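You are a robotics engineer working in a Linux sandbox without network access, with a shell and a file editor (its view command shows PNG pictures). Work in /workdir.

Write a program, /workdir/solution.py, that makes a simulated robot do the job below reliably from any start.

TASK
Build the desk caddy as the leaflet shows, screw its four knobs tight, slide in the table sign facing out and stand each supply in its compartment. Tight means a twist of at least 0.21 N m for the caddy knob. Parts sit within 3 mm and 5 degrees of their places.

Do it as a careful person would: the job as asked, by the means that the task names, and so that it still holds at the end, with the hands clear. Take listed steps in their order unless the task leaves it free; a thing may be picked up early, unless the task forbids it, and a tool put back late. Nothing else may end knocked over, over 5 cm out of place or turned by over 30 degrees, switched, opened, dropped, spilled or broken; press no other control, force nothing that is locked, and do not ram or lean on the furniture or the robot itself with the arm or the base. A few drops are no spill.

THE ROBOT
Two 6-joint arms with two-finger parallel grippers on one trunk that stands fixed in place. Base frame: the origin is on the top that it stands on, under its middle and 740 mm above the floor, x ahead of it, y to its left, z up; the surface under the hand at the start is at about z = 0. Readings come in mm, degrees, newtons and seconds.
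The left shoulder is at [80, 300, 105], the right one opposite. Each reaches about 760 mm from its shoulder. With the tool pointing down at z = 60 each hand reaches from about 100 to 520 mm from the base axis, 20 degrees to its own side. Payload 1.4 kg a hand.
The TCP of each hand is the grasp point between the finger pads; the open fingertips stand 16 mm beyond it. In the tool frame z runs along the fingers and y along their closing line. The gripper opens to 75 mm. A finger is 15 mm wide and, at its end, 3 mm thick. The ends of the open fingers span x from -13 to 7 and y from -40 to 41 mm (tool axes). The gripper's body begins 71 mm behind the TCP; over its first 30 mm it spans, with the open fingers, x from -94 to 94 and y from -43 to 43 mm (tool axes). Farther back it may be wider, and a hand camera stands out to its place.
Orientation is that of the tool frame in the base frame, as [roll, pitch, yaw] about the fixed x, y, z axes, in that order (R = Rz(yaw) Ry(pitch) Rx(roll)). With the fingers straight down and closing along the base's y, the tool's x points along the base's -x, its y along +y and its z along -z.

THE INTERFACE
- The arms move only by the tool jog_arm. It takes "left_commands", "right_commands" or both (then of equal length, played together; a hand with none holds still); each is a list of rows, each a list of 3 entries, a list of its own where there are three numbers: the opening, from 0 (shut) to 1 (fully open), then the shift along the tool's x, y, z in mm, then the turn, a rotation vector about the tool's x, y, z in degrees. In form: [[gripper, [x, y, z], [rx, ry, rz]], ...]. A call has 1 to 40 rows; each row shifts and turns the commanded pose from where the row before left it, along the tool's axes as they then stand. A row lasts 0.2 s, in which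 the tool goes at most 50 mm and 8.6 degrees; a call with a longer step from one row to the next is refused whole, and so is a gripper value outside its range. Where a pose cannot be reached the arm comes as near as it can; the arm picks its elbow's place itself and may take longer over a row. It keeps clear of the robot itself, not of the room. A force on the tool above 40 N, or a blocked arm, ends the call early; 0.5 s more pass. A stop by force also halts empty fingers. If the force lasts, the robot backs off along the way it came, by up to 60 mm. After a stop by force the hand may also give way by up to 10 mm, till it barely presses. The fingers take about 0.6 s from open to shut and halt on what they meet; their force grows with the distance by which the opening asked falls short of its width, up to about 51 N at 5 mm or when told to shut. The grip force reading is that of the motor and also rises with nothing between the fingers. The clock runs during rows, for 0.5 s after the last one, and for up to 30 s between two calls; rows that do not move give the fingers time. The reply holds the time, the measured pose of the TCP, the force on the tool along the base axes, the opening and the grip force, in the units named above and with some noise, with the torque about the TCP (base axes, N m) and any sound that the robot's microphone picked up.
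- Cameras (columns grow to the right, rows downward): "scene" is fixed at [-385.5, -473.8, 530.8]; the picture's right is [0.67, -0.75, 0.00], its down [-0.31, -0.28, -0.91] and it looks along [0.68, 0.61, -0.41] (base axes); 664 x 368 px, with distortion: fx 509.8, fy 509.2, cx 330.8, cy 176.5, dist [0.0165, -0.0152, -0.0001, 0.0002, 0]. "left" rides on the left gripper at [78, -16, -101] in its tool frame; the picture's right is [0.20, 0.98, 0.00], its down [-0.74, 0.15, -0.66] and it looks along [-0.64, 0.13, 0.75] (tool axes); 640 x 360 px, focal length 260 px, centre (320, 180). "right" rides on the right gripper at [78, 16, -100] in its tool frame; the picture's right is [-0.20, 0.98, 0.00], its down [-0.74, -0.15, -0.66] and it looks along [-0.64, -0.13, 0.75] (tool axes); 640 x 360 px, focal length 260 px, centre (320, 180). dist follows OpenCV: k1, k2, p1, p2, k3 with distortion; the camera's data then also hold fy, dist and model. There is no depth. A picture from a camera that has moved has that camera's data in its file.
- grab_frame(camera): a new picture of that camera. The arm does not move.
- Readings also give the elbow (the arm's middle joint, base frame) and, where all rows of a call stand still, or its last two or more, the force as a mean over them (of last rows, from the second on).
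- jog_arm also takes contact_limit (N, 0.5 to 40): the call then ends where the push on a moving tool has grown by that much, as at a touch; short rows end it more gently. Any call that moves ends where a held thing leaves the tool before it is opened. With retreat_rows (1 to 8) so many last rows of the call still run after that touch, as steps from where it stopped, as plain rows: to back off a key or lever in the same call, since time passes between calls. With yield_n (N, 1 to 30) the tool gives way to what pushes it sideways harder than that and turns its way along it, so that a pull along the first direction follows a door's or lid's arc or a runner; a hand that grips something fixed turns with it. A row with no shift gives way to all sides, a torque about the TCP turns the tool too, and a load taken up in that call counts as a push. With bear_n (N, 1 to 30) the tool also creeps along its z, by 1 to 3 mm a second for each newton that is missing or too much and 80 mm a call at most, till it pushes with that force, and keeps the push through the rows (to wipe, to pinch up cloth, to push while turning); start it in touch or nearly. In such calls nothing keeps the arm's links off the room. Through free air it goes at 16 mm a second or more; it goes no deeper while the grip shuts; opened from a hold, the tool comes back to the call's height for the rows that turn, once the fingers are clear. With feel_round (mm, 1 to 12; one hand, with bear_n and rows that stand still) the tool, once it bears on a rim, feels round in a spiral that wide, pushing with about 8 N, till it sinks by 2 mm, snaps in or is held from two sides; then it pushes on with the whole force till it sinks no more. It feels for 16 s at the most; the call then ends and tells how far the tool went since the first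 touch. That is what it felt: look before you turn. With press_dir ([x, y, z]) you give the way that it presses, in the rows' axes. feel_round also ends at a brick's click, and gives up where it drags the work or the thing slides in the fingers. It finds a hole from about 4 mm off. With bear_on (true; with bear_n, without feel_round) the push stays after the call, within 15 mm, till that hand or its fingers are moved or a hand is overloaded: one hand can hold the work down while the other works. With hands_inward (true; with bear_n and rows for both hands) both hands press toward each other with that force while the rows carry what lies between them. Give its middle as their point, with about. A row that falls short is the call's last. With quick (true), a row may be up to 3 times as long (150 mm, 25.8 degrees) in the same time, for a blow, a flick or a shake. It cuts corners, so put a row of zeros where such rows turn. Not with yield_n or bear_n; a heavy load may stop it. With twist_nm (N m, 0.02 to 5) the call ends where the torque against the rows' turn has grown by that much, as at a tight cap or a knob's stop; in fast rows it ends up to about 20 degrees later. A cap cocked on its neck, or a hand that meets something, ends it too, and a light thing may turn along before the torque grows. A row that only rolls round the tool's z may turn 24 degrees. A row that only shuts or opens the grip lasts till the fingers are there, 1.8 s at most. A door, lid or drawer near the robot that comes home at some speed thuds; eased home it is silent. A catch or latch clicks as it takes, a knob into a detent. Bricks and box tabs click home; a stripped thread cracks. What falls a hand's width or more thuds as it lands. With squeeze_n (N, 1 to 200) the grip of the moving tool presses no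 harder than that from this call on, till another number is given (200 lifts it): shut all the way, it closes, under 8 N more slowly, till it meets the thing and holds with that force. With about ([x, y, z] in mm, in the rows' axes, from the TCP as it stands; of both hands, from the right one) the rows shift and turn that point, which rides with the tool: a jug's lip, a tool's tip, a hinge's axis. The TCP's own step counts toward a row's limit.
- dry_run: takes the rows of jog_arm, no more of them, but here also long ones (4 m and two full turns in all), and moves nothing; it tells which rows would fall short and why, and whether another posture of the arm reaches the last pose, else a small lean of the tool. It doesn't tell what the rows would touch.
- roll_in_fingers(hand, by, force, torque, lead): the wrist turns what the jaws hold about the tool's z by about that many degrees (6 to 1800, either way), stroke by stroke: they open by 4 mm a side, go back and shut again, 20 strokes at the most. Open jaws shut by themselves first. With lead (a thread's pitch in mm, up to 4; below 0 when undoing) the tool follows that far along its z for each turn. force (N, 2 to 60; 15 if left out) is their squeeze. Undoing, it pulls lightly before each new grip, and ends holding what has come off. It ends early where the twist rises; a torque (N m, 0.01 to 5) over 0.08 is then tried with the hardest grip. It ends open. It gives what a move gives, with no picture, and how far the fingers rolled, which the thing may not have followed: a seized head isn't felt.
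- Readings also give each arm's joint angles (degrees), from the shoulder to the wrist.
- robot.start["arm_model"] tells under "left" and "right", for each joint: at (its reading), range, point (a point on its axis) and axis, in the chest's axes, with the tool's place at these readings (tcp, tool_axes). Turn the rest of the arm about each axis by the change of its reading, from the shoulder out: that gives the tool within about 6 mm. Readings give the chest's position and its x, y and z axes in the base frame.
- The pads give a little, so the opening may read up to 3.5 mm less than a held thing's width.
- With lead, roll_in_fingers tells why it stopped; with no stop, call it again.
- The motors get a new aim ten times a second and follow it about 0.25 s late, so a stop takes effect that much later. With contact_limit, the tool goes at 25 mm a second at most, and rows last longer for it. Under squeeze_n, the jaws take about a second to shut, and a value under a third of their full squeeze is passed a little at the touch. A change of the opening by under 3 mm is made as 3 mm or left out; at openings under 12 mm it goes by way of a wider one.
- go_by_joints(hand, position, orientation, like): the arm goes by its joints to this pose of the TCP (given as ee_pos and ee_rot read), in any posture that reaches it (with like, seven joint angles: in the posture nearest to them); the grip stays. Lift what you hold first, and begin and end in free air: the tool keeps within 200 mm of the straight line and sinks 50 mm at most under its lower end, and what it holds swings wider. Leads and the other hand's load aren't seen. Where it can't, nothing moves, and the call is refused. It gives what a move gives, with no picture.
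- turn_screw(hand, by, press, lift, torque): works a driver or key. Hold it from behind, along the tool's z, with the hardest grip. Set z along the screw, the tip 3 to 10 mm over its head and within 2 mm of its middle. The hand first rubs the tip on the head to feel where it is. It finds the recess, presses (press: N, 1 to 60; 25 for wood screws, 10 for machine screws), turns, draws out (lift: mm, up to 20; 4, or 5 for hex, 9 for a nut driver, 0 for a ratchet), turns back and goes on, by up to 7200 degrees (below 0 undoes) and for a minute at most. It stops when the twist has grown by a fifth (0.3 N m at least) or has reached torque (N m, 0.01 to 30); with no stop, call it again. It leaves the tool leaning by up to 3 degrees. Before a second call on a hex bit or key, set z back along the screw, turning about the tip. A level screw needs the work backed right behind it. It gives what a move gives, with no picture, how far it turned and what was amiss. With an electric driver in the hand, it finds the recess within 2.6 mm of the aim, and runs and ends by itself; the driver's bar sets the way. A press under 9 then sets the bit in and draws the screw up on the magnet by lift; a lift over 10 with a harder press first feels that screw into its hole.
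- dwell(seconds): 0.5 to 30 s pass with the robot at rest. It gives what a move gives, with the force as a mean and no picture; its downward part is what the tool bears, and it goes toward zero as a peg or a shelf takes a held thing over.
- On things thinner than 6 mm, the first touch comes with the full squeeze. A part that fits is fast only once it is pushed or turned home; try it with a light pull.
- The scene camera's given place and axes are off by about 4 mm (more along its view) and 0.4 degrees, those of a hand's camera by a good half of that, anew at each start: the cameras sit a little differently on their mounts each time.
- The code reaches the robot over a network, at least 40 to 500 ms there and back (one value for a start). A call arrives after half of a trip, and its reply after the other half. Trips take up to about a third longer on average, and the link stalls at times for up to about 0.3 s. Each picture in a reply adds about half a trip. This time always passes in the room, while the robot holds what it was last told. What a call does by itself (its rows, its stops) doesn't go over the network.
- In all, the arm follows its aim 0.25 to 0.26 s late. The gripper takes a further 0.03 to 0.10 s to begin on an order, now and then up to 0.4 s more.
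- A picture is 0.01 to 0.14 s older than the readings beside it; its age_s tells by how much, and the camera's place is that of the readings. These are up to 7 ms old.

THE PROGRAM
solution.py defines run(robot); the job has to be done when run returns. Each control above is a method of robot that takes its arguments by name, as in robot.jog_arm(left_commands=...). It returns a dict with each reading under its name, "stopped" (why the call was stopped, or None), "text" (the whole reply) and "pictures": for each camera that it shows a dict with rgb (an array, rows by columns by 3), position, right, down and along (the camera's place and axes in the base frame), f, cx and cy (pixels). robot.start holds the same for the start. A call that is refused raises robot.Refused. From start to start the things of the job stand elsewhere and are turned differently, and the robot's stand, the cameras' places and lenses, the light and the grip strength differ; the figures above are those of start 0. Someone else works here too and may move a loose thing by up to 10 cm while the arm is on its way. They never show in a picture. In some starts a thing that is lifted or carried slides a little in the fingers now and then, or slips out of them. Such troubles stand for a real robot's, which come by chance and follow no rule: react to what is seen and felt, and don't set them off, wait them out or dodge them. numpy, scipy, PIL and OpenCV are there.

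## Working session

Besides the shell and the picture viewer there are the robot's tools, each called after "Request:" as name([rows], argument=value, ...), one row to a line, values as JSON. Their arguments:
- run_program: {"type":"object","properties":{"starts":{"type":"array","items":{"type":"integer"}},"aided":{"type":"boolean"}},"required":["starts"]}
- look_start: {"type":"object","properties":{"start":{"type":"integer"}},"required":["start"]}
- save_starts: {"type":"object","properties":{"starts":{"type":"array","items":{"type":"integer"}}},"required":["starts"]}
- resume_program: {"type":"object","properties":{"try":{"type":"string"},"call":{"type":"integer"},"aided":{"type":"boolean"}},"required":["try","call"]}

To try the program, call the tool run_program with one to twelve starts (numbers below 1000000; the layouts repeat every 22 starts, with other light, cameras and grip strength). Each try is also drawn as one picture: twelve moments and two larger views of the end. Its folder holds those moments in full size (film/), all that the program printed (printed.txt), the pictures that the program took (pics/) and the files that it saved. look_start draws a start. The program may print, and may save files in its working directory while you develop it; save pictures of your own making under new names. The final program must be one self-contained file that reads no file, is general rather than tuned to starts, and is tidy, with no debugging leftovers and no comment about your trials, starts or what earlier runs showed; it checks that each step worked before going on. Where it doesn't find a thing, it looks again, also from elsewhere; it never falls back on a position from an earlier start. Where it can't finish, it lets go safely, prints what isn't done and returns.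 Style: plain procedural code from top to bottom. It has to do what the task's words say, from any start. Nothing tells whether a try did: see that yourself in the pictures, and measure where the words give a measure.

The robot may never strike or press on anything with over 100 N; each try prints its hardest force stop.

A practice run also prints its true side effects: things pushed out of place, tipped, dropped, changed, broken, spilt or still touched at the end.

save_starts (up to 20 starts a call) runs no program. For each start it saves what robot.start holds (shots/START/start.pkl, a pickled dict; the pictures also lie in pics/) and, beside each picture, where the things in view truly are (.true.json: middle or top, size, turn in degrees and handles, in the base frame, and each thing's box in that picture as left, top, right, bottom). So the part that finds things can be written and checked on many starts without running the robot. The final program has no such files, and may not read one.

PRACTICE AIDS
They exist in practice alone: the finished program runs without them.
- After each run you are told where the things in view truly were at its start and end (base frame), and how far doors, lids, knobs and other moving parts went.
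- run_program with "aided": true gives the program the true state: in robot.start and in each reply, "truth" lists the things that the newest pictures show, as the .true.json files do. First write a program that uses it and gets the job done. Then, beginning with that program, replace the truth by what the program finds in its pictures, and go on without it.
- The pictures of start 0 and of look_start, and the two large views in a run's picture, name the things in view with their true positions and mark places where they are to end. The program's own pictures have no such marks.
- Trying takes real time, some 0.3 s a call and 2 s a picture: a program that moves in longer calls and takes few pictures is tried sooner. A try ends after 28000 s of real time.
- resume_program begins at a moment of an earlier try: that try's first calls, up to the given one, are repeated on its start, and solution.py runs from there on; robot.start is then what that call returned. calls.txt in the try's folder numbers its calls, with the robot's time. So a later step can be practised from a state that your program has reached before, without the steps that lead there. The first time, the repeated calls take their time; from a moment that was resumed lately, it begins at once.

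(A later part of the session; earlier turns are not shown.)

```bash
cd /workdir; cat src/i_skills.py
```

```text
# ---------------------------------------------------------------- taking and letting go

AT_GRASP = [2.2, 2.2, 2.2, 2, 2, 2.5]
POST_PRESS = 2.5


def shows(job, view, thing, span):
    """Fits a standing thing to this view, looking wider if need be; tells whether it is there."""
    return locate(job, view, thing, span, 6) or locate(job, view, thing, 48, 3)


def see(job, view, thing, span=6):
    if not shows(job, view, thing, span):
        thing["state"] = "lost"
        raise RuntimeError(f"the {thing['name']} is not where it was")


def see_held(job, view):
    thing = job["held"][view["hand"]]
    if not locate_in_hand(job, view, thing):
        raise RuntimeError(f"the {thing['name']} does not sit in the fingers as it should")


def reach_round(job, hand, thing, grasp, part):
    """Brings the open fingers to this grasp, guided by the camera; gives up if the thing stands otherwise than planned."""
    planned, lags = thing["pose"], []
    before = backed_off(job, hand, planned @ grasp, part["standoff"])
    short = inv(planned) @ backed_off(job, hand, planned @ grasp, SHORT)
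    if job["opening"][hand] > part["opening"] + 10:
        set_opening(job, hand, part["opening"], rest=3)
    job["opening"][hand] = part["opening"]
    travel(job, hand, joints_to_reach(job, hand, before))
    for attempt in range(8):
        view = look(job, hand)
        see(job, view, thing, 6 if attempt else 28)
        at = thing["pose"] @ grasp
        if not is_near(planned, thing["pose"], 10):
            move_straight(job, hand, before)
            return False
        way = joints_to_reach(job, hand, np.array([thing["pose"] @ short, at, drawn_up(job, hand, at, thing)]))
        if not attempt and not would_follow(job, hand, way):
            job["failed at"][hand].append(way[1])
            return False
        miss = offset(thing["pose"] @ short, view["tool"])
        note("reach miss", miss)
        if (np.abs(miss) < np.array([1.8, 1.5, 4, 1.3, 1.3, 1.3]) * (1 + attempt / 8)).all():
            move_straight(job, hand, at @ inv(view["tool"]) @ true_pose(job, hand, job["aim"][hand]), 8, 3)
            if settle(job, hand, at, AT_GRASP):
                return True
            break
        approach(job, hand, thing["pose"] @ short, lags, -8 * at[:3, Z])
    raise RuntimeError(f"the hand does not settle over the {thing['name']}")


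def shut_on(job, hand, thickness, squeeze=200):
    """Shuts the fingers; tells whether they hold something of this thickness."""
    set_opening(job, hand, 0, rest=6, squeeze_n=squeeze)
    width = job["reading"][hand + "_gripper_width"]
    note("width", width, thickness)
    return max(1.2, thickness - 4) < width < thickness + 2.5


def take(job, hand, thing, grasp):
    """Picks up a standing thing, unless the hand has it already; tells whether it stood and is held as planned."""
    if job["held"][hand]:
        return True
    if not reach_round(job, hand, thing, grasp, thing):
        return False
    view, planned = look(job, hand), thing["pose"]
    locate(job, view, thing, 6, 6)
    note("at grasp", offset(thing["pose"] @ grasp, view["tool"]))
    if not is_near(planned, thing["pose"], 12):
        raise RuntimeError(f"the {thing['name']} stands otherwise than it seemed")
    gently = askew(thing, grasp) > 3 and not thing["rack"]
    if not shut_on(job, hand, thing["thickness"] + askew(thing, grasp) / 6, 10 if gently else thing["squeeze"]):
        raise RuntimeError(f"the fingers missed the {thing['name']}")
    grip = flat_grip(flattened(thing, grasp), inv(thing["pose"]) @ view["tool"])
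    thing.update({"state": "held", "grip": grip, "flat grip": grip, "fits": [], "taken at": thing["pose"], "tries": 0})
    job["held"][hand] = thing
    start = true_pose(job, hand, job["aim"][hand])
    move_straight(job, hand, eased(job, hand, raised(start, LIFT), start[Z, 3], -1), 8)
    move_straight(job, hand, drawn_up(job, hand, start, thing), 8, squeeze_n=thing["squeeze"])
    see_held(job, look(job, hand))
    if is_near(grip, thing["grip"], 4):
        thing["taken at"] = view["tool"] @ thing["grip"]
    return is_near(grip, thing["grip"], 8)


def note_sag(job, hand):
    """Notes how far the free hand hangs under its aim."""
    job["sag"] = -held_up(job, hand)


def open_up(job, hand, thickness):
    """Takes the push off and opens the fingers a little."""
    carry_on(job, hand, [0, 0, held_up(job, hand) + job["sag"]])
    set_opening(job, hand, thickness + WAY_OUT, rest=3)


def let_go(job, hand):
    thing = job["held"][hand]
    open_up(job, hand, thing["thickness"])
    job["held"][hand], thing["state"] = None, "lost"
    carry_on(job, hand, [0, 0, 45], mm=12)


def touch_down(job, hand, height):
    """Lowers the held thing by this height and on till the table bears it."""
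    for step in (height + 5, 3, 3, 3):
        carry_on(job, hand, [0, 0, -step], mm=4)
        if held_up(job, hand) + job["sag"] > 2.5:
            return


def set_down(job, hand, spot):
    """Puts the held thing on the table, or back in its rack."""
    thing, lags = job["held"][hand], []
    travel(job, hand, joints_to_reach(job, hand, raised(spot, 40) @ inv(thing["grip"])))
    for _ in range(3):
        see_held(job, look(job, hand))
        approach(job, hand, raised(spot, 12 + 6 * thing["rack"]) @ inv(thing["grip"]), lags, [0, 0, 10])
    note_sag(job, hand)
    if not thing["rack"]:
        touch_down(job, hand, (true_pose(job, hand) @ thing["grip"] - spot)[Z, 3])
    elif not slide_down(job, hand, inv(job["caddy"]["pose"]) @ spot, 18, 0, 5):
        thing["taken at"] = thing["taken at"] @ upright(*job["random"].normal(0, [2.5, 1.5]))
        raise RuntimeError(f"the {thing['name']} does not go back into its rack")
    let_go(job, hand)
    thing.update(state="loose", pose=spot, rest=thing["rests"][int(spot[Z, Z] < 0.5)])
    see(job, look(job, hand), thing, 12)


def relay(job, hand, thing, grasp, spot):
    if take(job, hand, thing, grasp):
        set_down(job, hand, spot)


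def check_socket(job, hand):
    """Looks whether the caddy has turned along with the held post; one that has left its socket is turned back into it."""
    caddy, expected = job["caddy"], job["caddy"]["pose"]
    shows(job, look(job, hand), caddy, 28)
    lag = wrap(yaw_of(caddy["pose"]) - yaw_of(expected))
    note("socket", lag, offset(expected, caddy["pose"]))
    if abs(lag) > 7:
        move_straight(job, hand, raised(turned(true_pose(job, hand, job["aim"][hand]), lag + 4 * np.sign(lag)), -4), 8, 3)
        raise RuntimeError("the post has turned on its stud")


def slide_caddy(job, hand, part, grasp, goal):
    """Slides and turns the caddy on the table by one of its parts; a post is pressed into its shallow socket and watched meanwhile."""
    caddy, by_post = job["caddy"], part["model"] is POST
    if not reach_round(job, hand, caddy, grasp, part):
        return
    note_sag(job, hand)
    shut_on(job, hand, part["thickness"])
    tools = slide_path(caddy["pose"], goal) @ inv(caddy["pose"]) @ raised(true_pose(job, hand, job["aim"][hand]), -POST_PRESS * by_post)
    for stretch in np.array_split(tools, 1 + by_post * (len(tools) // 8)):
        drive(job, hand, joints_to_reach(job, hand, stretch))
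        caddy["pose"] = levelled(true_pose(job, hand) @ inv(grasp), np.eye(4))
        if by_post:
            check_socket(job, hand)
    open_up(job, hand, part["thickness"])
    carry_on(job, hand, [0, 0, 50], mm=12)
    see(job, look(job, hand), caddy, 16)


# ---------------------------------------------------------------- putting things into the caddy

SEARCH = [(0, 0), (0, 0), (0, 0.8), (0, -0.8), (0.8, 0), (-0.8, 0), (0.8, 1.4), (-0.8, -1.4)]


def from_seat(job, hand, seat, q=None):
    """How far the held thing is from its seat in the caddy, along and about the seat's axes."""
    return offset(job["caddy"]["pose"] @ seat, true_pose(job, hand, q) @ job["held"][hand]["grip"])


def line_up(job, hand, place, lags):
    """Brings the held thing to this place over the caddy, guided by the camera."""
    thing, caddy = job["held"][hand], job["caddy"]
    for attempt in range(10):
        approach(job, hand, caddy["pose"] @ place @ inv(thing["grip"]), lags, [0, 0, 10])
        view = look(job, hand)
        see(job, view, caddy)
        see_held(job, view)
        miss = from_seat(job, hand, place)
        note("line up miss", miss)
        if (np.abs(miss) < np.array([0.9, 0.8, 2.5, 0.9, 0.9, 0.7 if has_heading(thing) else 9]) * (1 + attempt / 6)).all():
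            return note_sag(job, hand)
    raise RuntimeError(f"the {thing['name']} does not settle over its seat")


def lower_to(job, hand, seat, height):
    """Leads the held thing toward this height over its seat; tells how high it has come to rest."""
    carry_on(job, hand, [0, 0, height - from_seat(job, hand, seat, job["aim"][hand])[Z] + job["sag"]], mm=4)
    note("lower", height, from_seat(job, hand, seat), job["reading"][hand + "_wrist_force"])
    return from_seat(job, hand, seat)[Z]


def jiggle(job, hand, seat, size):
    """Shifts and turns the held thing a little each way, to free it from an edge."""
    frame, start = job["caddy"]["pose"] @ seat, true_pose(job, hand, job["aim"][hand])
    steps = size * np.array([(1, 0, 0), (0, 1, 0.4), (-1, 0, 0), (0, -1, -0.4),
                             (0.7, 0.7, -0.4), (-0.7, -0.7, 0.4), (0.3, 0.3, 0), (0, 0, 0)])
    drive(job, hand, joints_to_reach(job, hand, np.array([frame @ upright(x, y, 0, yaw) @ inv(frame) @ start for x, y, yaw in steps])))
    note("jiggle", from_seat(job, hand, seat))
    return from_seat(job, hand, seat)[Z]


def slide_down(job, hand, seat, start, end, slack):
    """Leads the held thing down between two heights, freeing it where it catches; tells whether it got there."""
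    for height in np.linspace(start, end, int((start - end) / 9) + 2)[1:]:
        reached = lower_to(job, hand, seat, height - 3 * (height == end))
        allowed = height + (slack if height == end else max(slack, 3.5))
        for size in (1.3, 2.5, 4):
            if reached > allowed:
                reached = jiggle(job, hand, seat, size)
        if reached > allowed:
            return False
    return True


def enter_level(job, hand, seat, lags, _):
    entry = job["held"][hand]["entry"]
    line_up(job, hand, raised(seat, entry + 3), lags)
    return lower_to(job, hand, seat, entry - 7) < entry - 3.5


def enter_by_corner(job, hand, seat, lags, end):
    """Dips one corner of a plate into its groove, pushes it home there and brings the other corner down."""
    plate = job["held"][hand]
    half, mouth = plate["model"]["bounds"][1][X], raised(seat, plate["entry"])

    def place(x, y, z, slant, yaw):
        tilt = end * slant * np.degrees(np.arcsin(4 / half))
        return mouth @ pose([end * (half + x), y, z], spin(Z, yaw) @ spin(Y, tilt)) @ pose([-end * half, 0, 0])

    def postures(keys):
        return joints_to_reach(job, hand, job["caddy"]["pose"] @ np.array([place(*key) for key in keys]) @ inv(plate["grip"]))

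    def lead(*keys):
        """Leads the plate through these places; tells the heights of its two corners over the mouth."""
        steps = [k for a, b in zip(keys, keys[1:]) for k in np.linspace(a, b, int(np.abs(np.subtract(a, b)).max() / 1.5) + 3)[1:]]
        drive(job, hand, postures(steps) + usual_lag(lags))
        corners = apply(inv(job["caddy"]["pose"] @ mouth) @ true_pose(job, hand) @ plate["grip"], np.outer([end, -end], [half, 0, 0]))
        note("corners", corners[0, X] * end - half, corners[:, Y], corners[:, Z], job["reading"][hand + "_wrist_force"])
        return corners[:, Z]

    room, other_room = (joint_room(postures([(0, 0, z, slant, 0) for z in (-6, 13)])).min() for slant in (1, -1))
    if room < min(other_room, 3):
        end = -end
    over, dipped, level = (-1.8, 0, 3, 1, 0), (-1.8, 0, -5.5, 1, 0), (2.5, 0, -6, 0, 0)
    line_up(job, hand, place(*over), lags)
    if lead(over, dipped)[0] > -3 and lead(dipped, (-1.8, 3, -5.5, 1, 0), (-1.8, -3, -5.5, 1, 0), dipped)[0] > -3:
        return False
    if lead(dipped, (3, 0, -6, 1, 0), level).max() > -3:
        lead(level, (2.5, 0, -6, 0, 2.2), (2.5, 0, -6, 0, -2.2), level)
    return lead(level, (0, 0, -9, 0, 0)).max() < -3.5


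def insert(job, hand, seat):
    """Feels for the mouth of the seat and slides the held thing in."""
    thing, lags = job["held"][hand], []
    for attempt, (x, y) in enumerate(SEARCH):
        enter = enter_by_corner if thing["rack"] else enter_level
        if (enter(job, hand, seat @ upright(x, y), lags, (-1) ** attempt)
                and slide_down(job, hand, seat, thing["entry"] - 9, thing["release"], thing["slack"] * (1 + attempt / 4.5))):
            return
        lower_to(job, hand, seat, thing["entry"] + 12)
    raise RuntimeError(f"the {thing['name']} does not go in")


def is_seated(job, view, thing, place):
    """Tells whether the view shows the thing at this place in the caddy."""
    expected = job["caddy"]["pose"] @ place
    bodies = [dict(thing, pose=expected)] + scene(job, view, dict(thing, pose=expected))[1:]
    share = fit(view, bodies, [1, 1, 4, 1, 1, 1 if has_heading(thing) else 1e-3], stages=ROUGH_TO_FINE[1:])
    miss = offset(expected, bodies[0]["pose"])
    note("seated", thing["name"], share, colour_share(view, bodies), miss)
    return share > 0.3 and colour_match(view, bodies, share) > 0.3 and np.abs(miss).max() < 4.5


def check_seated(job, hand, thing, place):
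    """Looks whether the thing that was let go sits at this place in the caddy, also from other sides."""
    view = look(job, hand)
    for _ in range(3):
        if shows(job, view, job["caddy"], 12) and is_seated(job, view, thing, place):
            return
        view, = look_over(job, hand, apply(job["caddy"]["pose"], CADDY_OUTLINE), 1, [view]) or [view]
    raise RuntimeError(f"the {thing['name']} does not sit in its seat")


def build_in(job, thing, seat, state):
    thing.update(state=state, seat=seat)
    job["caddy"]["model"] = joined([(BASE, np.eye(4))] + [(t["model"], t["seat"]) for t in job["things"] if is_in(t)])


def build(job, hand, thing, grasp, seat):
    """Takes a thing, puts it into its seat and checks that it is there."""
    caddy, threaded = job["caddy"], bool(thing["swing"])
    if not take(job, hand, thing, grasp):
        return
    planned, grip = caddy["pose"], thing["grip"]
    travel(job, hand, joints_to_reach(job, hand, waiting_poses(job, hand, thing, planned @ seat @ inv(grip))[0]))
    view = look(job, hand)
    see(job, view, caddy, 16)
    see_held(job, view)
    if not (is_near(planned, caddy["pose"], 15) and is_near(grip, thing["grip"], 8)):
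        return
    checkpoint(job, "over the seat " + thing["name"])
    thing["tries"] += 1
    move_straight(job, hand, waiting_poses(job, hand, thing, caddy["pose"] @ seat @ inv(thing["grip"]))[1], 15)
    (start_thread if threaded else insert)(job, hand, seat)
    let_go(job, hand)
    check_seated(job, hand, thing, raised(seat, THREAD * threaded))
    build_in(job, thing, seat, "started" if threaded else "built")


# ---------------------------------------------------------------- screwing the knobs

THREAD, PULL, FREE_TURNS, MOST_TURNS = 6.0, 11, 5.6, 9
IDLE_TWIST, SNUG, TIGHT, JAMMED = 0.08, 0.12, 0.29, 0.7
AT_KNOB = [2.2, 2.2, 1.5, 2, 2, 4]


def twist_on(job, hand):
    return job["reading"][hand + "_moment"][Z]


def turn_round(job, hand, start, angles, force=0, middle=np.zeros(3), **options):
    """Turns the aim from start through these clockwise angles round a point of the tool; tells whether a twist ended that."""
    axis = pose(apply(start, middle))
    path = pressing(job, hand, axis @ pose(R=spin(Z, -angles)) @ inv(axis) @ start, force)
    allowed = np.minimum.accumulate(may_take(hand, path, job["reading"][hand + "_gripper_width"], 2, 4))
    if allowed.mean() < 0.5:
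        raise RuntimeError("the hand has no room to turn the knob")
    return drive(job, hand, path[allowed], **options)


def angles_up_to(degrees, step):
    return np.linspace(0, degrees, int(degrees / step + 1.99))


def comes_along(job, hand, seat):
    """Pulls lightly at the held knob; tells whether the caddy rises with it, or at least is not seen to stay."""
    caddy, knob = job["caddy"], job["held"][hand]
    for pull in (PULL, 2 * PULL):
        lower_to(job, hand, seat, THREAD + pull)
        view, fits = look(job, hand), []
        for rise in (0, pull / 2):
            seen = dict(caddy, pose=raised(caddy["pose"], rise))
            share = fit(view, [seen] + scene(job, view, caddy)[1:], [4, 4, 8, 3, 3, 3])
            fits.append((share, offset(seen["pose"] @ seat, knob["pose"])[Z]))
        note("pull", np.array(fits).ravel())
        if max(fits)[0] < 0.45 or max(fits)[1] < THREAD + pull / 2:
            return True
    return False


def start_thread(job, hand, seat):
    """Sets the knob on its stud, gives it a first turn and tries whether the thread has caught."""
    knob = job["held"][hand]
    line_up(job, hand, raised(seat, knob["entry"] + 4), [])
    lower_to(job, hand, seat, THREAD - 4)
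    jiggle(job, hand, seat, 1.8)
    knob.update(state="threaded", seat=seat, turned=-knob["swing"][-1], idle=[IDLE_TWIST], twists=[0], pulls=0)
    turn_round(job, hand, true_pose(job, hand, job["aim"][hand]), angles_up_to(knob["turned"], STROKE_STEP)[1:], middle=knob["grip"][:3, 3])
    if not comes_along(job, hand, seat):
        knob["state"] = "held"
        raise RuntimeError("the knob's thread has not caught")
    lower_to(job, hand, seat, THREAD - 1)


def is_tight(knob):
    """Whether the knob has borne enough twist; a little less will do once it has been pulled at several times."""
    twists = sorted(knob["twists"])
    return max(np.mean(twists[-3:]), twists[-1] - 0.06) > TIGHT - 0.02 * np.clip(knob["pulls"] - 2, 0, 2)


def pull_tight(job, hand, knob, start):
    """Turns a snug knob on in small steps and notes the twist beyond that of idle turning; tells whether it is snug indeed."""
    idle = max(IDLE_TWIST, np.median(knob["idle"]))
    for step in range(10):
        turn_round(job, hand, start, 3.5 * (step + np.array([0, 0.5, 1])), min(15 + knob["pulls"], PRESS))
        knob["twists"].append(twist_on(job, hand) - idle)
        if is_tight(knob):
            break
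    note("PULLED", np.array(knob["twists"][-step - 1:]), idle)
    snug = max(knob["twists"][-step - 1:]) > SNUG
    knob["pulls"] += snug
    return snug


def tighten(job, hand, knob, grasps):
    """Turns a knob through these grasps, stroke by stroke, till it is snug, and then pulls it tight."""
    caddy, stroke, snug = job["caddy"], STROKE_STEP * (len(grasps) - 1), knob["pulls"] > 0
    if not reach_round(job, hand, caddy, grasps[0], knob):
        return
    while settle(job, hand, caddy["pose"] @ grasps[0], AT_KNOB):
        if knob["turned"] > MOST_TURNS * 360:
            knob["turned"] -= 720
            raise RuntimeError("the knob does not come tight")
        if not shut_on(job, hand, knob["thickness"]):
            build_in(job, knob, None, "lost")
            raise RuntimeError("the knob is not on its stud")
        start = true_pose(job, hand, job["aim"][hand])
        if snug:
            snug = pull_tight(job, hand, knob, start)
        elif knob["turned"] + stroke < FREE_TURNS * 360:
            snug = turn_round(job, hand, start, angles_up_to(stroke, 3 * STROKE_STEP), 4, quick=True, twist_nm=JAMMED)
            knob["idle"].append(twist_on(job, hand))
        else:
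            turn_round(job, hand, start, np.zeros(1), 11)
            snug = turn_round(job, hand, start, angles_up_to(stroke, STROKE_STEP)[1:], 11, twist_nm=SNUG)
        angle = wrap(yaw_of(start @ inv(true_pose(job, hand))) - 150) + 150
        knob["turned"] += max(30, angle)
        move_straight(job, hand, turned(start, -angle), 12, 8, rest=0)
        job["opening"][hand] = knob["thickness"] + WAY_BACK
        if is_tight(knob):
            knob["state"] = "built"
            drive(job, hand, [], rest=3)
            break
        back = np.r_[[angle] * 3, np.linspace(angle, 0, int(abs(angle) / 22) + 2)]
        drive(job, hand, joints_to_reach(job, hand, raised(turned(start, -back), 1)), quick=True)
        see(job, look(job, hand), caddy, 12)
    carry_on(job, hand, [0, 0, 45], mm=12)
    see(job, look(job, hand), caddy, 12)
```

```bash
cd /workdir; cat src/e_looking.py
```

```text
# ---------------------------------------------------------------- looking with the hand cameras

VIEW_SLOPES = np.array([1.23, 0.69], np.float32)
ON_TABLE = [30, 30, 2.5, 0.7, 0.7, 20]
IN_FINGERS = [1.5, 1, 0.7, 0.5, 1.0, 0.5]
SLIDES = np.array([pose([x, 0, z], spin(Y, turn)) for x in range(-8, 9, 2) for z in range(-8, 17, 2) for turn in range(-6, 7, 3)])


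def look(job, hand):
    picture, width = job["robot"].grab_frame(camera=hand)["pictures"][hand], job["reading"][hand + "_gripper_width"]
    view = dict(rgb=picture["rgb"], like=colour_maps(picture["rgb"], job["tint"][hand]), focal=picture["f"],
                centre=np.array([picture["cx"], picture["cy"]]) - 0.5, hand=hand, joints=motor_joints(job, hand),
                fingers=finger_model(width), free=open_view(job, hand, width))
    place_camera(job, view)
    if job["held"][hand]:
        job["held"][hand]["pose"] = view["tool"] @ job["held"][hand]["grip"]
    return view


def place_camera(job, view):
    view["tool"] = true_pose(job, view["hand"], view["joints"])
    view["camera"] = view["tool"] @ job["mount"][view["hand"]]


def scene(job, view, thing):
    """The thing, followed by all that may hide it in this view or lie behind it."""
    around = standing_things(job) + [t for t in [job["held"][view["hand"]]] if t]
    near = [t for t in around if t is not thing and np.linalg.norm((t["pose"] - thing["pose"])[:2, 3]) < 170]
    return [thing, dict(model=view["fingers"], pose=view["tool"])] + near


def measure_tint(job, views):
    """Learns how the table looks to a camera: it fills most of the ground near the robot."""
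    places = table_places(20).reshape(-1, 3)
    places = places[(places[:, X] < NEAREST_LEAFLET) & (np.abs(places[:, Y]) < NEAREST_WALL)]
    found = np.hstack([log_colours(v["rgb"])[:, *nearest_pixels(v, places[sight_of(v["camera"], v["free"], places) > 0.1])]
                       for v in views])
    tint = job["tint"][views[0]["hand"]] = np.median(found[:, found[2] > np.median(found[2]) - 0.4], 1)
    for view in views:
        view["like"] = colour_maps(view["rgb"], tint)


def measure_mount(job, views):
    """Finds where the camera really sits on its hand from the outline of the open fingers."""
    hand, found = views[0]["hand"], []
    for view in views:
        place_camera(job, view)
        fingers = dict(model=view["fingers"], pose=view["tool"])
        share = fit(view, [fingers], [2.5, 2.5, 2.5, 0.25, 0.25, 0.25], stages=[(match_by_colour, 16)] + ROUGH_TO_FINE)
        found.append((share, inv(fingers["pose"]) @ view["camera"]))
    job["mount"][hand] = max(found, key=lambda f: f[0])[1]


def open_view(job, hand, width):
    """A coarse picture of where the hand does not block its camera's view."""
    grid = np.stack(np.meshgrid(np.linspace(-1, 1, 80) * VIEW_SLOPES[0], np.linspace(-1, 1, 45) * VIEW_SLOPES[1], [1.0]), -1)
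    mount, held = job["mount"][hand], job["held"][hand]
    bodies = [dict(model=finger_model(width), pose=np.eye(4))] + ([dict(held, pose=held["grip"])] if held else [])
    free = cast(bodies, mount[:3, 3], grid.reshape(-1, 3) @ mount[:3, :3].T)[1] < 0
    return cv2.erode(free.reshape(45, 80).astype(np.uint8), np.ones((3, 3)), borderValue=0)


def sight_of(cameras, free, points):
    """How well a camera at each of these poses sees each point: 0 if hidden, 1 if near and from above."""
    local = apply(inv(cameras), points).astype(np.float32)
    slopes = local[..., :2] / np.maximum(local[..., 2:], 1) / VIEW_SLOPES
    columns, rows = np.moveaxis(((np.clip(slopes, -1, 1) + 1) * [39.5, 22]).round().astype(int), -1, 0)
    distance = np.linalg.norm(local, axis=-1)
    return free[rows, columns] * np.minimum(1, (300 / distance) ** 2) * ramp(cameras[..., 2, 3:] / distance, 0.15, 0.6)


def viewpoints(job, hand, points, count=1500):
    """Free postures that see some of these points, and how well each sees each of them."""
    q = job["random"].uniform([-140, -65, 15, 10, 50, -110], [140, 75, 150, 82, 130, 110], (30000, 6))
    tools = true_pose(job, hand, q)
    useful = (tools[:, 2, 2] < -0.55) & (tools[:, 2, 3] > job["floor"] + 25) & (tools[:, 2, 3] < 340)
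    q, cameras = q[useful], tools[useful] @ job["mount"][hand]
    width = job["reading"][hand + "_gripper_width"]
    free = open_view(job, hand, width)
    promise = sight_of(cameras, free, points[::1 + len(points) // 40]).mean(1)
    chosen = np.argsort(-promise * job["random"].uniform(0.2, 1, len(q)))[:count]
    gaps, heights = clearance(job, hand, q[chosen], width, job["held"][hand])
    chosen = chosen[(promise[chosen] > 0) & (gaps > 30) & (heights > job["floor"] + 10)]
    return q[chosen], sight_of(cameras[chosen], free, points)


def effort(job, hand, postures):
    return np.abs(postures - job["aim"][hand]).sum(-1)


def look_over(job, hand, points, count, earlier=()):
    """Takes pictures that together show these points best, beyond what the earlier ones show."""
    postures, sight = viewpoints(job, hand, points, 4000)
    known = sum((sight_of(v["camera"], v["free"], points) for v in earlier), np.zeros(len(points)))
    wanted, views = np.ones(len(postures)), []
    for _ in range(4 * count * (len(postures) > 0)):
        gain = wanted * (np.log(known + sight + 0.1) - np.log(known + 0.1)).sum(1)
        best = np.argmax(gain / (600 + effort(job, hand, postures)))
        wanted *= ramp(np.abs(postures - postures[best]).sum(1), 0, 90)
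        if travel_if_free(job, hand, postures[best]):
            views.append(look(job, hand))
            known = known + sight[best]
        if len(views) == count:
            break
    return views


# ---------------------------------------------------------------- calibration

USUAL_ERRORS = np.array([0.7, 1, 1, 3, 3, 3, 15, 15, 15, 0.5, 0.5, 1.3, 1.3])
SIGHTING_NOISE = np.array([0.6, 0.6, 0.6, 0.2, 0.2, 0.2])


def solve_errors(job, sightings):
    """The errors of both arms, whose stands tilt alike, and the base's place, that explain all sightings of the base.

    In the posture that they start in, the fingertips are within some millimetres of their readings.
    """
    base, start = job["caddy"], {hand: read_pose(job["robot"].start, hand) for hand in SIDE}

    def with_errors(x):
        return dict(error=dict(left=arm_error(np.r_[x[:11], x[22:24]]), right=arm_error(x[11:24])))

    def misfit(x):
        errors = with_errors(x)
        found = np.array([true_pose(errors, hand, q) @ seen for hand, q, seen, _ in sightings])
        noise = np.array([s[3] for s in sightings])[:, None] * SIGHTING_NOISE
        drift = np.array([(true_pose(errors, hand, joints_for(hand, T)) - T)[:3, 3] for hand, T in start.items()])
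        return np.r_[(offset(upright(x[24], x[25], 0, x[26]), found) / noise).ravel(), drift.ravel() / 3,
                     x[:24] / np.r_[USUAL_ERRORS[:11], USUAL_ERRORS]]

    x = np.r_[np.zeros(24), base["pose"][:2, 3], yaw_of(base["pose"])]
    for loss in ("soft_l1", "cauchy"):
        x = least_squares(misfit, x, loss=loss, f_scale=2.5).x
    job.update(with_errors(x))
    base["pose"] = upright(x[24], x[25], 0, x[26])
    note("errors", x[:24], np.square(misfit(x)).sum())


def most_telling(job, hand, postures, done):
    """The posture whose picture adds most to what is known about the arm's errors."""
    def slopes(q):
        def base_seen(x):
            return inv(true_pose(dict(error={hand: arm_error(x)}), hand, q)) @ job["caddy"]["pose"]
        return np.stack([offset(base_seen(0 * e), base_seen(e)) for e in np.diag(USUAL_ERRORS)], -1) / np.c_[1.5 * SIGHTING_NOISE]

    known = np.eye(len(USUAL_ERRORS)) + sum(s.T @ s for s in map(slopes, done))
    new = slopes(postures)
    gain = np.linalg.slogdet(known + np.swapaxes(new, 1, 2) @ new)[1]
    return postures[np.argmax(gain - 0.004 * effort(job, hand, postures))]


def sight_base(job, view, sightings, span):
    """Fits the base freely to this view and, if it is there, learns from it."""
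    seen = dict(job["caddy"])
    bodies = [seen, dict(model=view["fingers"], pose=view["tool"])]
    for reach, step, turns, blur in ((span, 6, range(-12, 13, 4), 5), (9, 3, (-3, 0, 3), 3)):
        poses = shifted(seen["pose"], reach, step, turns)
        seen["pose"] = poses[outline_scores(view, bodies, poses, blur).argmax()]
    share = fit(view, bodies, [30, 30, 20, 5, 5, 10], stages=[(match_by_colour, 14)] * 2 + ROUGH_TO_FINE)
    note("sight base", view["hand"], share, colour_share(view, bodies), offset(job["caddy"]["pose"], seen["pose"]))
    if share < 0.5 or colour_share(view, bodies) < 0.5:
        return False
    away = np.linalg.norm((view["camera"] - seen["pose"])[:3, 3])
    sightings.append((view["hand"], view["joints"], inv(view["tool"]) @ seen["pose"], max(1, (away / 280) ** 2)))
    solve_errors(job, sightings)
    return True


def calibrate(job, hand, sightings, views):
    """Looks at the base from several postures to learn how the real hand differs from its readings."""
    done, outline = [], np.array([(x, y, 10) for x in (-75, 0, 75) for y in (-75, 0, 75)])
    for attempt in range(14):
        if attempt in (0, 2):
            postures, sight = viewpoints(job, hand, apply(job["caddy"]["pose"], outline), 3000)
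            whole = sight.min(1)
            postures = postures[whole > max(0.12, 0.5 * whole.max(initial=0))][:250]
        if len(done) == 8 or len(postures) == 0:
            break
        q = most_telling(job, hand, postures, done)
        postures = postures[(postures != q).any(1)]
        if travel_if_free(job, hand, q):
            views.append(look(job, hand))
            if sight_base(job, views[-1], sightings, 72 if len(done) < 3 else 24):
                done.append(views[-1]["joints"])
    return len(done) >= 4


# ---------------------------------------------------------------- finding one thing again

def groove_signs(view, bodies):
    """For each quarter turn of a post, evidence that its grooves are on those sides, from its top and its faces."""
    eye, solid = view["camera"][:3, 3], dict(model=SOLID_POST, pose=bodies[0]["pose"])
    signs = np.zeros(4)
    for k, side in enumerate(solid["pose"] @ pose(R=spin(Z, 90.0 * np.arange(4)))):
        spots = [(8.5, 66)] * 2
        if apply(inv(side), eye)[X] - 12 > 0.6 * abs(apply(inv(side), eye)[Y]):
            spots += [(12, z) for z in (25, 35, 45, 55)]
        points = apply(side, np.array([(x, y, z) for x, z in spots for y in (0, -7.5, 7.5)]))
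        pixels = project(view, points)
        seen = (inside(view, pixels) & (cast([solid] + bodies[1:], eye, points - eye)[0] > 0.99)).reshape(-1, 3).all(1)
        colours = np.log(sample(view["rgb"], pixels[None])[0] + 6).reshape(-1, 3, 3)
        contrast = np.linalg.norm(colours[:, :1] - colours[:, 1:], axis=2).min(1)
        signs[k] = (np.minimum(contrast, 0.5) - 0.17)[seen].sum()
    return signs + np.roll(signs, -1)


def face_signs(view, fits, around):
    """Evidence for each of two ways round of a plate: how well each fits, and the patches where they would look different.

    The sign's print has no one colour; all that counts there is whether the face in view is plain wood.
    A wall that fits poorly either way, as under glare, tells little.
    """
    matches = np.array([seen["match"] for seen in fits])
    best = fits[matches.argmax()]
    ways = [dict(best, pose=best["pose"] @ upright(0, 0, 0, 180 * (seen is not best))) for seen in fits]
    outline = np.vstack([project(view, apply(way["pose"], way["model"]["points"])) for way in ways])
    (u0, v0), (u1, v1) = np.clip([outline.min(0), outline.max(0)], 0, np.array(view["rgb"].shape[1::-1]) - 1).astype(int)
    rows, columns = np.mgrid[v0:v1 + 1, u0:u1 + 1]
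    directions, expected = rays(view, np.stack([columns, rows], -1).reshape(-1, 2)), []
    for way in ways:
        _, who, colour = cast([way] + around, view["camera"][:3, 3], directions)
        expected.append(np.where(who == 0, colour, OTHER).reshape(rows.shape))
    if best["model"] is SIGN:
        face, wood = ndimage.binary_erosion(expected[0] != expected[1], np.ones((3, 3))), likeness(view, WOOD)[rows, columns] - 0.5
        return np.array([np.where(mine == WOOD, wood, -wood)[face].sum() / 30 for mine in expected])
    differ = ndimage.binary_opening(expected[0] != expected[1], np.ones((2, 2)))
    patches = [(likeness_at(view, mine, rows, columns) - 0.5)[differ & (mine != OTHER)].sum() / 30 for mine in expected]
    return (15 * matches + patches) * (0.2 + 0.8 * ramp(best["share"], 0.8, 0.92))


def is_lying(thing):
    return thing["rest"][Z, Z] < 0.9


def has_heading(thing):
    return not is_round(thing) or is_lying(thing)


def sees_from_side(view, thing):
    """Whether the thing is a standing post whose top the view hardly shows."""
    eye = apply(inv(thing["pose"]), view["camera"][:3, 3]) - thing["model"]["bounds"][1] * [0, 0, 1]
    return thing["model"] is POST and not is_lying(thing) and eye[Z] < 0.4 * np.hypot(eye[X], eye[Y])


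def shows_heading(view, thing):
    """Whether the view tells how the thing is turned; without a post's top or foot, that is mixed up with its distance."""
    if not sees_from_side(view, thing):
        return has_heading(thing)
    foot = raised(thing["pose"], -8)[:3, 3]
    return inside(view, project(view, foot)) and np.linalg.norm(foot - view["camera"][:3, 3]) < 450


def likely_starts(view, bodies, span):
    """Poses within span from which to fit the first body, the most promising first."""
    thing = bodies[0]
    start, turns = thing["pose"], range(-45, 45, 9) if thing["model"] is POST else range(-20, 21, 4)
    if sees_from_side(view, thing) and shows_heading(view, thing):
        span = max(span, 28)
    for reach, step, angles, blur in [(span, 8, range(-42, 43, 6), 6)] * (span > 40) + [(min(span, 28), 4, turns, 4)] * (span > 10):
        poses = shifted(start, reach, step, angles if shows_heading(view, thing) else [0])
        poses = poses[np.argsort(-outline_scores(view, [dict(thing, pose=start)] + bodies[1:], poses, blur))]
        start = poses[0]
    yield start
    if span > 10:
        yield thing["pose"]
        for _ in range(min(4, len(poses) // 30)):
            poses = poses[np.abs(offset(poses[0], poses)).max(1) > 7]
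            yield poses[0]


def fit_on_table(view, thing, around, span, tries, turn=0):
    """A copy of the thing, turned about its own upright, at the pose within span that fits the view best."""
    flip, fits = upright(0, 0, 0, turn), []
    thing = dict(thing, pose=thing["pose"] @ flip, rest=thing["rest"] @ flip)
    leeway = own_axes(thing["rest"], ON_TABLE) * [1, 1, 1, 1, 1, 1e-3 if is_round(thing) else 1 if shows_heading(view, thing) else 0.03]
    for start in likely_starts(view, [thing] + around, span):
        seen, poses = dict(thing, pose=start), shifted(start, 4, 1.5, (-3, 0, 3) if shows_heading(view, thing) else [0])
        seen["pose"] = poses[outline_scores(view, [seen] + around, poses, 2).argmax()]
        expected = raised(levelled(seen["pose"], seen["rest"]), np.clip((seen["pose"] - seen["rest"])[Z, 3], -5, 5))
        seen["share"] = fit(view, [seen] + around, leeway, expected, ROUGH_TO_FINE[1:])
        seen["match"] = seen["share"] * colour_match(view, [seen] + around, seen["share"])
        fits.append(seen)
        if seen["share"] > (0.92 if sees_from_side(view, thing) else 0.75) and seen["match"] > 0.4 or len(fits) == tries:
            break
    return max(fits, key=lambda seen: seen["share"] + seen["match"])


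def locate(job, view, thing, span=6, tries=1):
    """Fits a standing thing to this view within span of where it was; tells how well it matches, 0 if it is not there."""
    around = scene(job, view, thing)[1:] + [rack_of(thing)] * thing["rack"]
    seen, count = fit_on_table(view, thing, around, span, tries), len(thing["signs"])
    if count > 1:
        if count == 2:
            signs = face_signs(view, [seen, fit_on_table(view, thing, around, span, tries, 180)], around)
        else:
            signs = groove_signs(view, [seen] + around)
        signs = np.maximum(signs - signs.max(), -3) * min(1.0, 200 / np.linalg.norm((view["camera"] - seen["pose"])[:3, 3])) ** 2
        note("signs", signs, thing["signs"])
        signs += thing["signs"] * is_near(thing["pose"], seen["pose"], 25)
        if signs.argmax():
            seen = fit_on_table(view, seen, around, 12, tries, 360 / count * signs.argmax())
        seen["signs"] = np.roll(signs, -signs.argmax())
    note("locate", thing["name"], seen["share"], seen["match"] / max(seen["share"], 0.01), offset(thing["pose"], seen["pose"]))
    if seen["share"] < 0.4 or seen["match"] < 0.3 * seen["share"]:
        return 0
    thing.update(seen)
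    return seen["match"]


def own_axes(T, leeway):
    """A leeway along and about the outer axes, put into those of the pose T."""
    return (np.reshape(leeway, (2, 3)) @ np.abs(T[:3, :3])).ravel()


def fit_in_hand(view, thing, around, start, expected, rough):
    """How well the held thing matches this view when it is fitted from this start, and its pose in the tool frame."""
    bodies, leeway = [dict(thing, pose=start)] + around, own_axes(thing["grip"], IN_FINGERS)
    fit(view, bodies, leeway * own_axes(thing["grip"], [1, 0.3, 1, 0.2, 1, 0.2]), expected, rough)
    share = fit(view, bodies, leeway, expected, ROUGH_TO_FINE[3:])
    colours = colour_match(view, bodies, share)
    return share * colours * (share > 0.4 and colours > 0.3), inv(view["tool"]) @ bodies[0]["pose"]


def locate_in_hand(job, view, thing):
    """Fits the held thing to this view, also as if it had slid or pivoted; tells whether it is in the fingers.

    Between flat pads it can only shift in their plane and turn about their closing line.
    The grip is the median of the last fits that agree.
    """
    around, flat = scene(job, view, thing)[1:], thing["flat grip"]
    fits = [fit_in_hand(view, thing, around, thing["pose"], view["tool"] @ flat, ROUGH_TO_FINE[2:3])]
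    for pivoted in view["tool"] @ pose(R=spin(Y, np.array([0, -13, 13, -26, 26.0]))):
        slides = pivoted @ SLIDES @ flat
        slid = slides[outline_scores(view, [dict(thing, pose=pivoted @ flat)] + around, slides, 2).argmax()]
        fits.append(fit_in_hand(view, thing, around, slid, slid, ROUGH_TO_FINE[1:3]))
    matches = np.array([match for match, _ in fits])
    match, grip = fits[np.argmax(matches * (matches > [0, 0, 0.42, 0.42, 0.42, 0.42]) / [1, 1.2, 1.4, 1.4, 1.42, 1.42])]
    note("in hand", thing["name"], fits[0][0], match, offset(thing["grip"], grip), offset(thing["flat grip"], grip))
    if not match:
        return False
    if not is_near(thing["grip"], grip, 2):
        thing["flat grip"], thing["fits"] = flat_grip(inv(thing["flat grip"]), inv(grip)), []
    thing["fits"] = thing["fits"][-4:] + [offset(thing["flat grip"], grip)]
    thing["grip"] = nudge(thing["flat grip"], np.median(thing["fits"], 0))
    thing["pose"] = view["tool"] @ thing["grip"]
    return True


def flat_grip(grasp, found):
    """A thing's pose in the tool frame, by the grasp nearest to the found one that has the pads flat as in the given one."""
    return inv(nudge(grasp, offset(grasp, found) * [1, 0, 1, 0, 1, 0]))
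```

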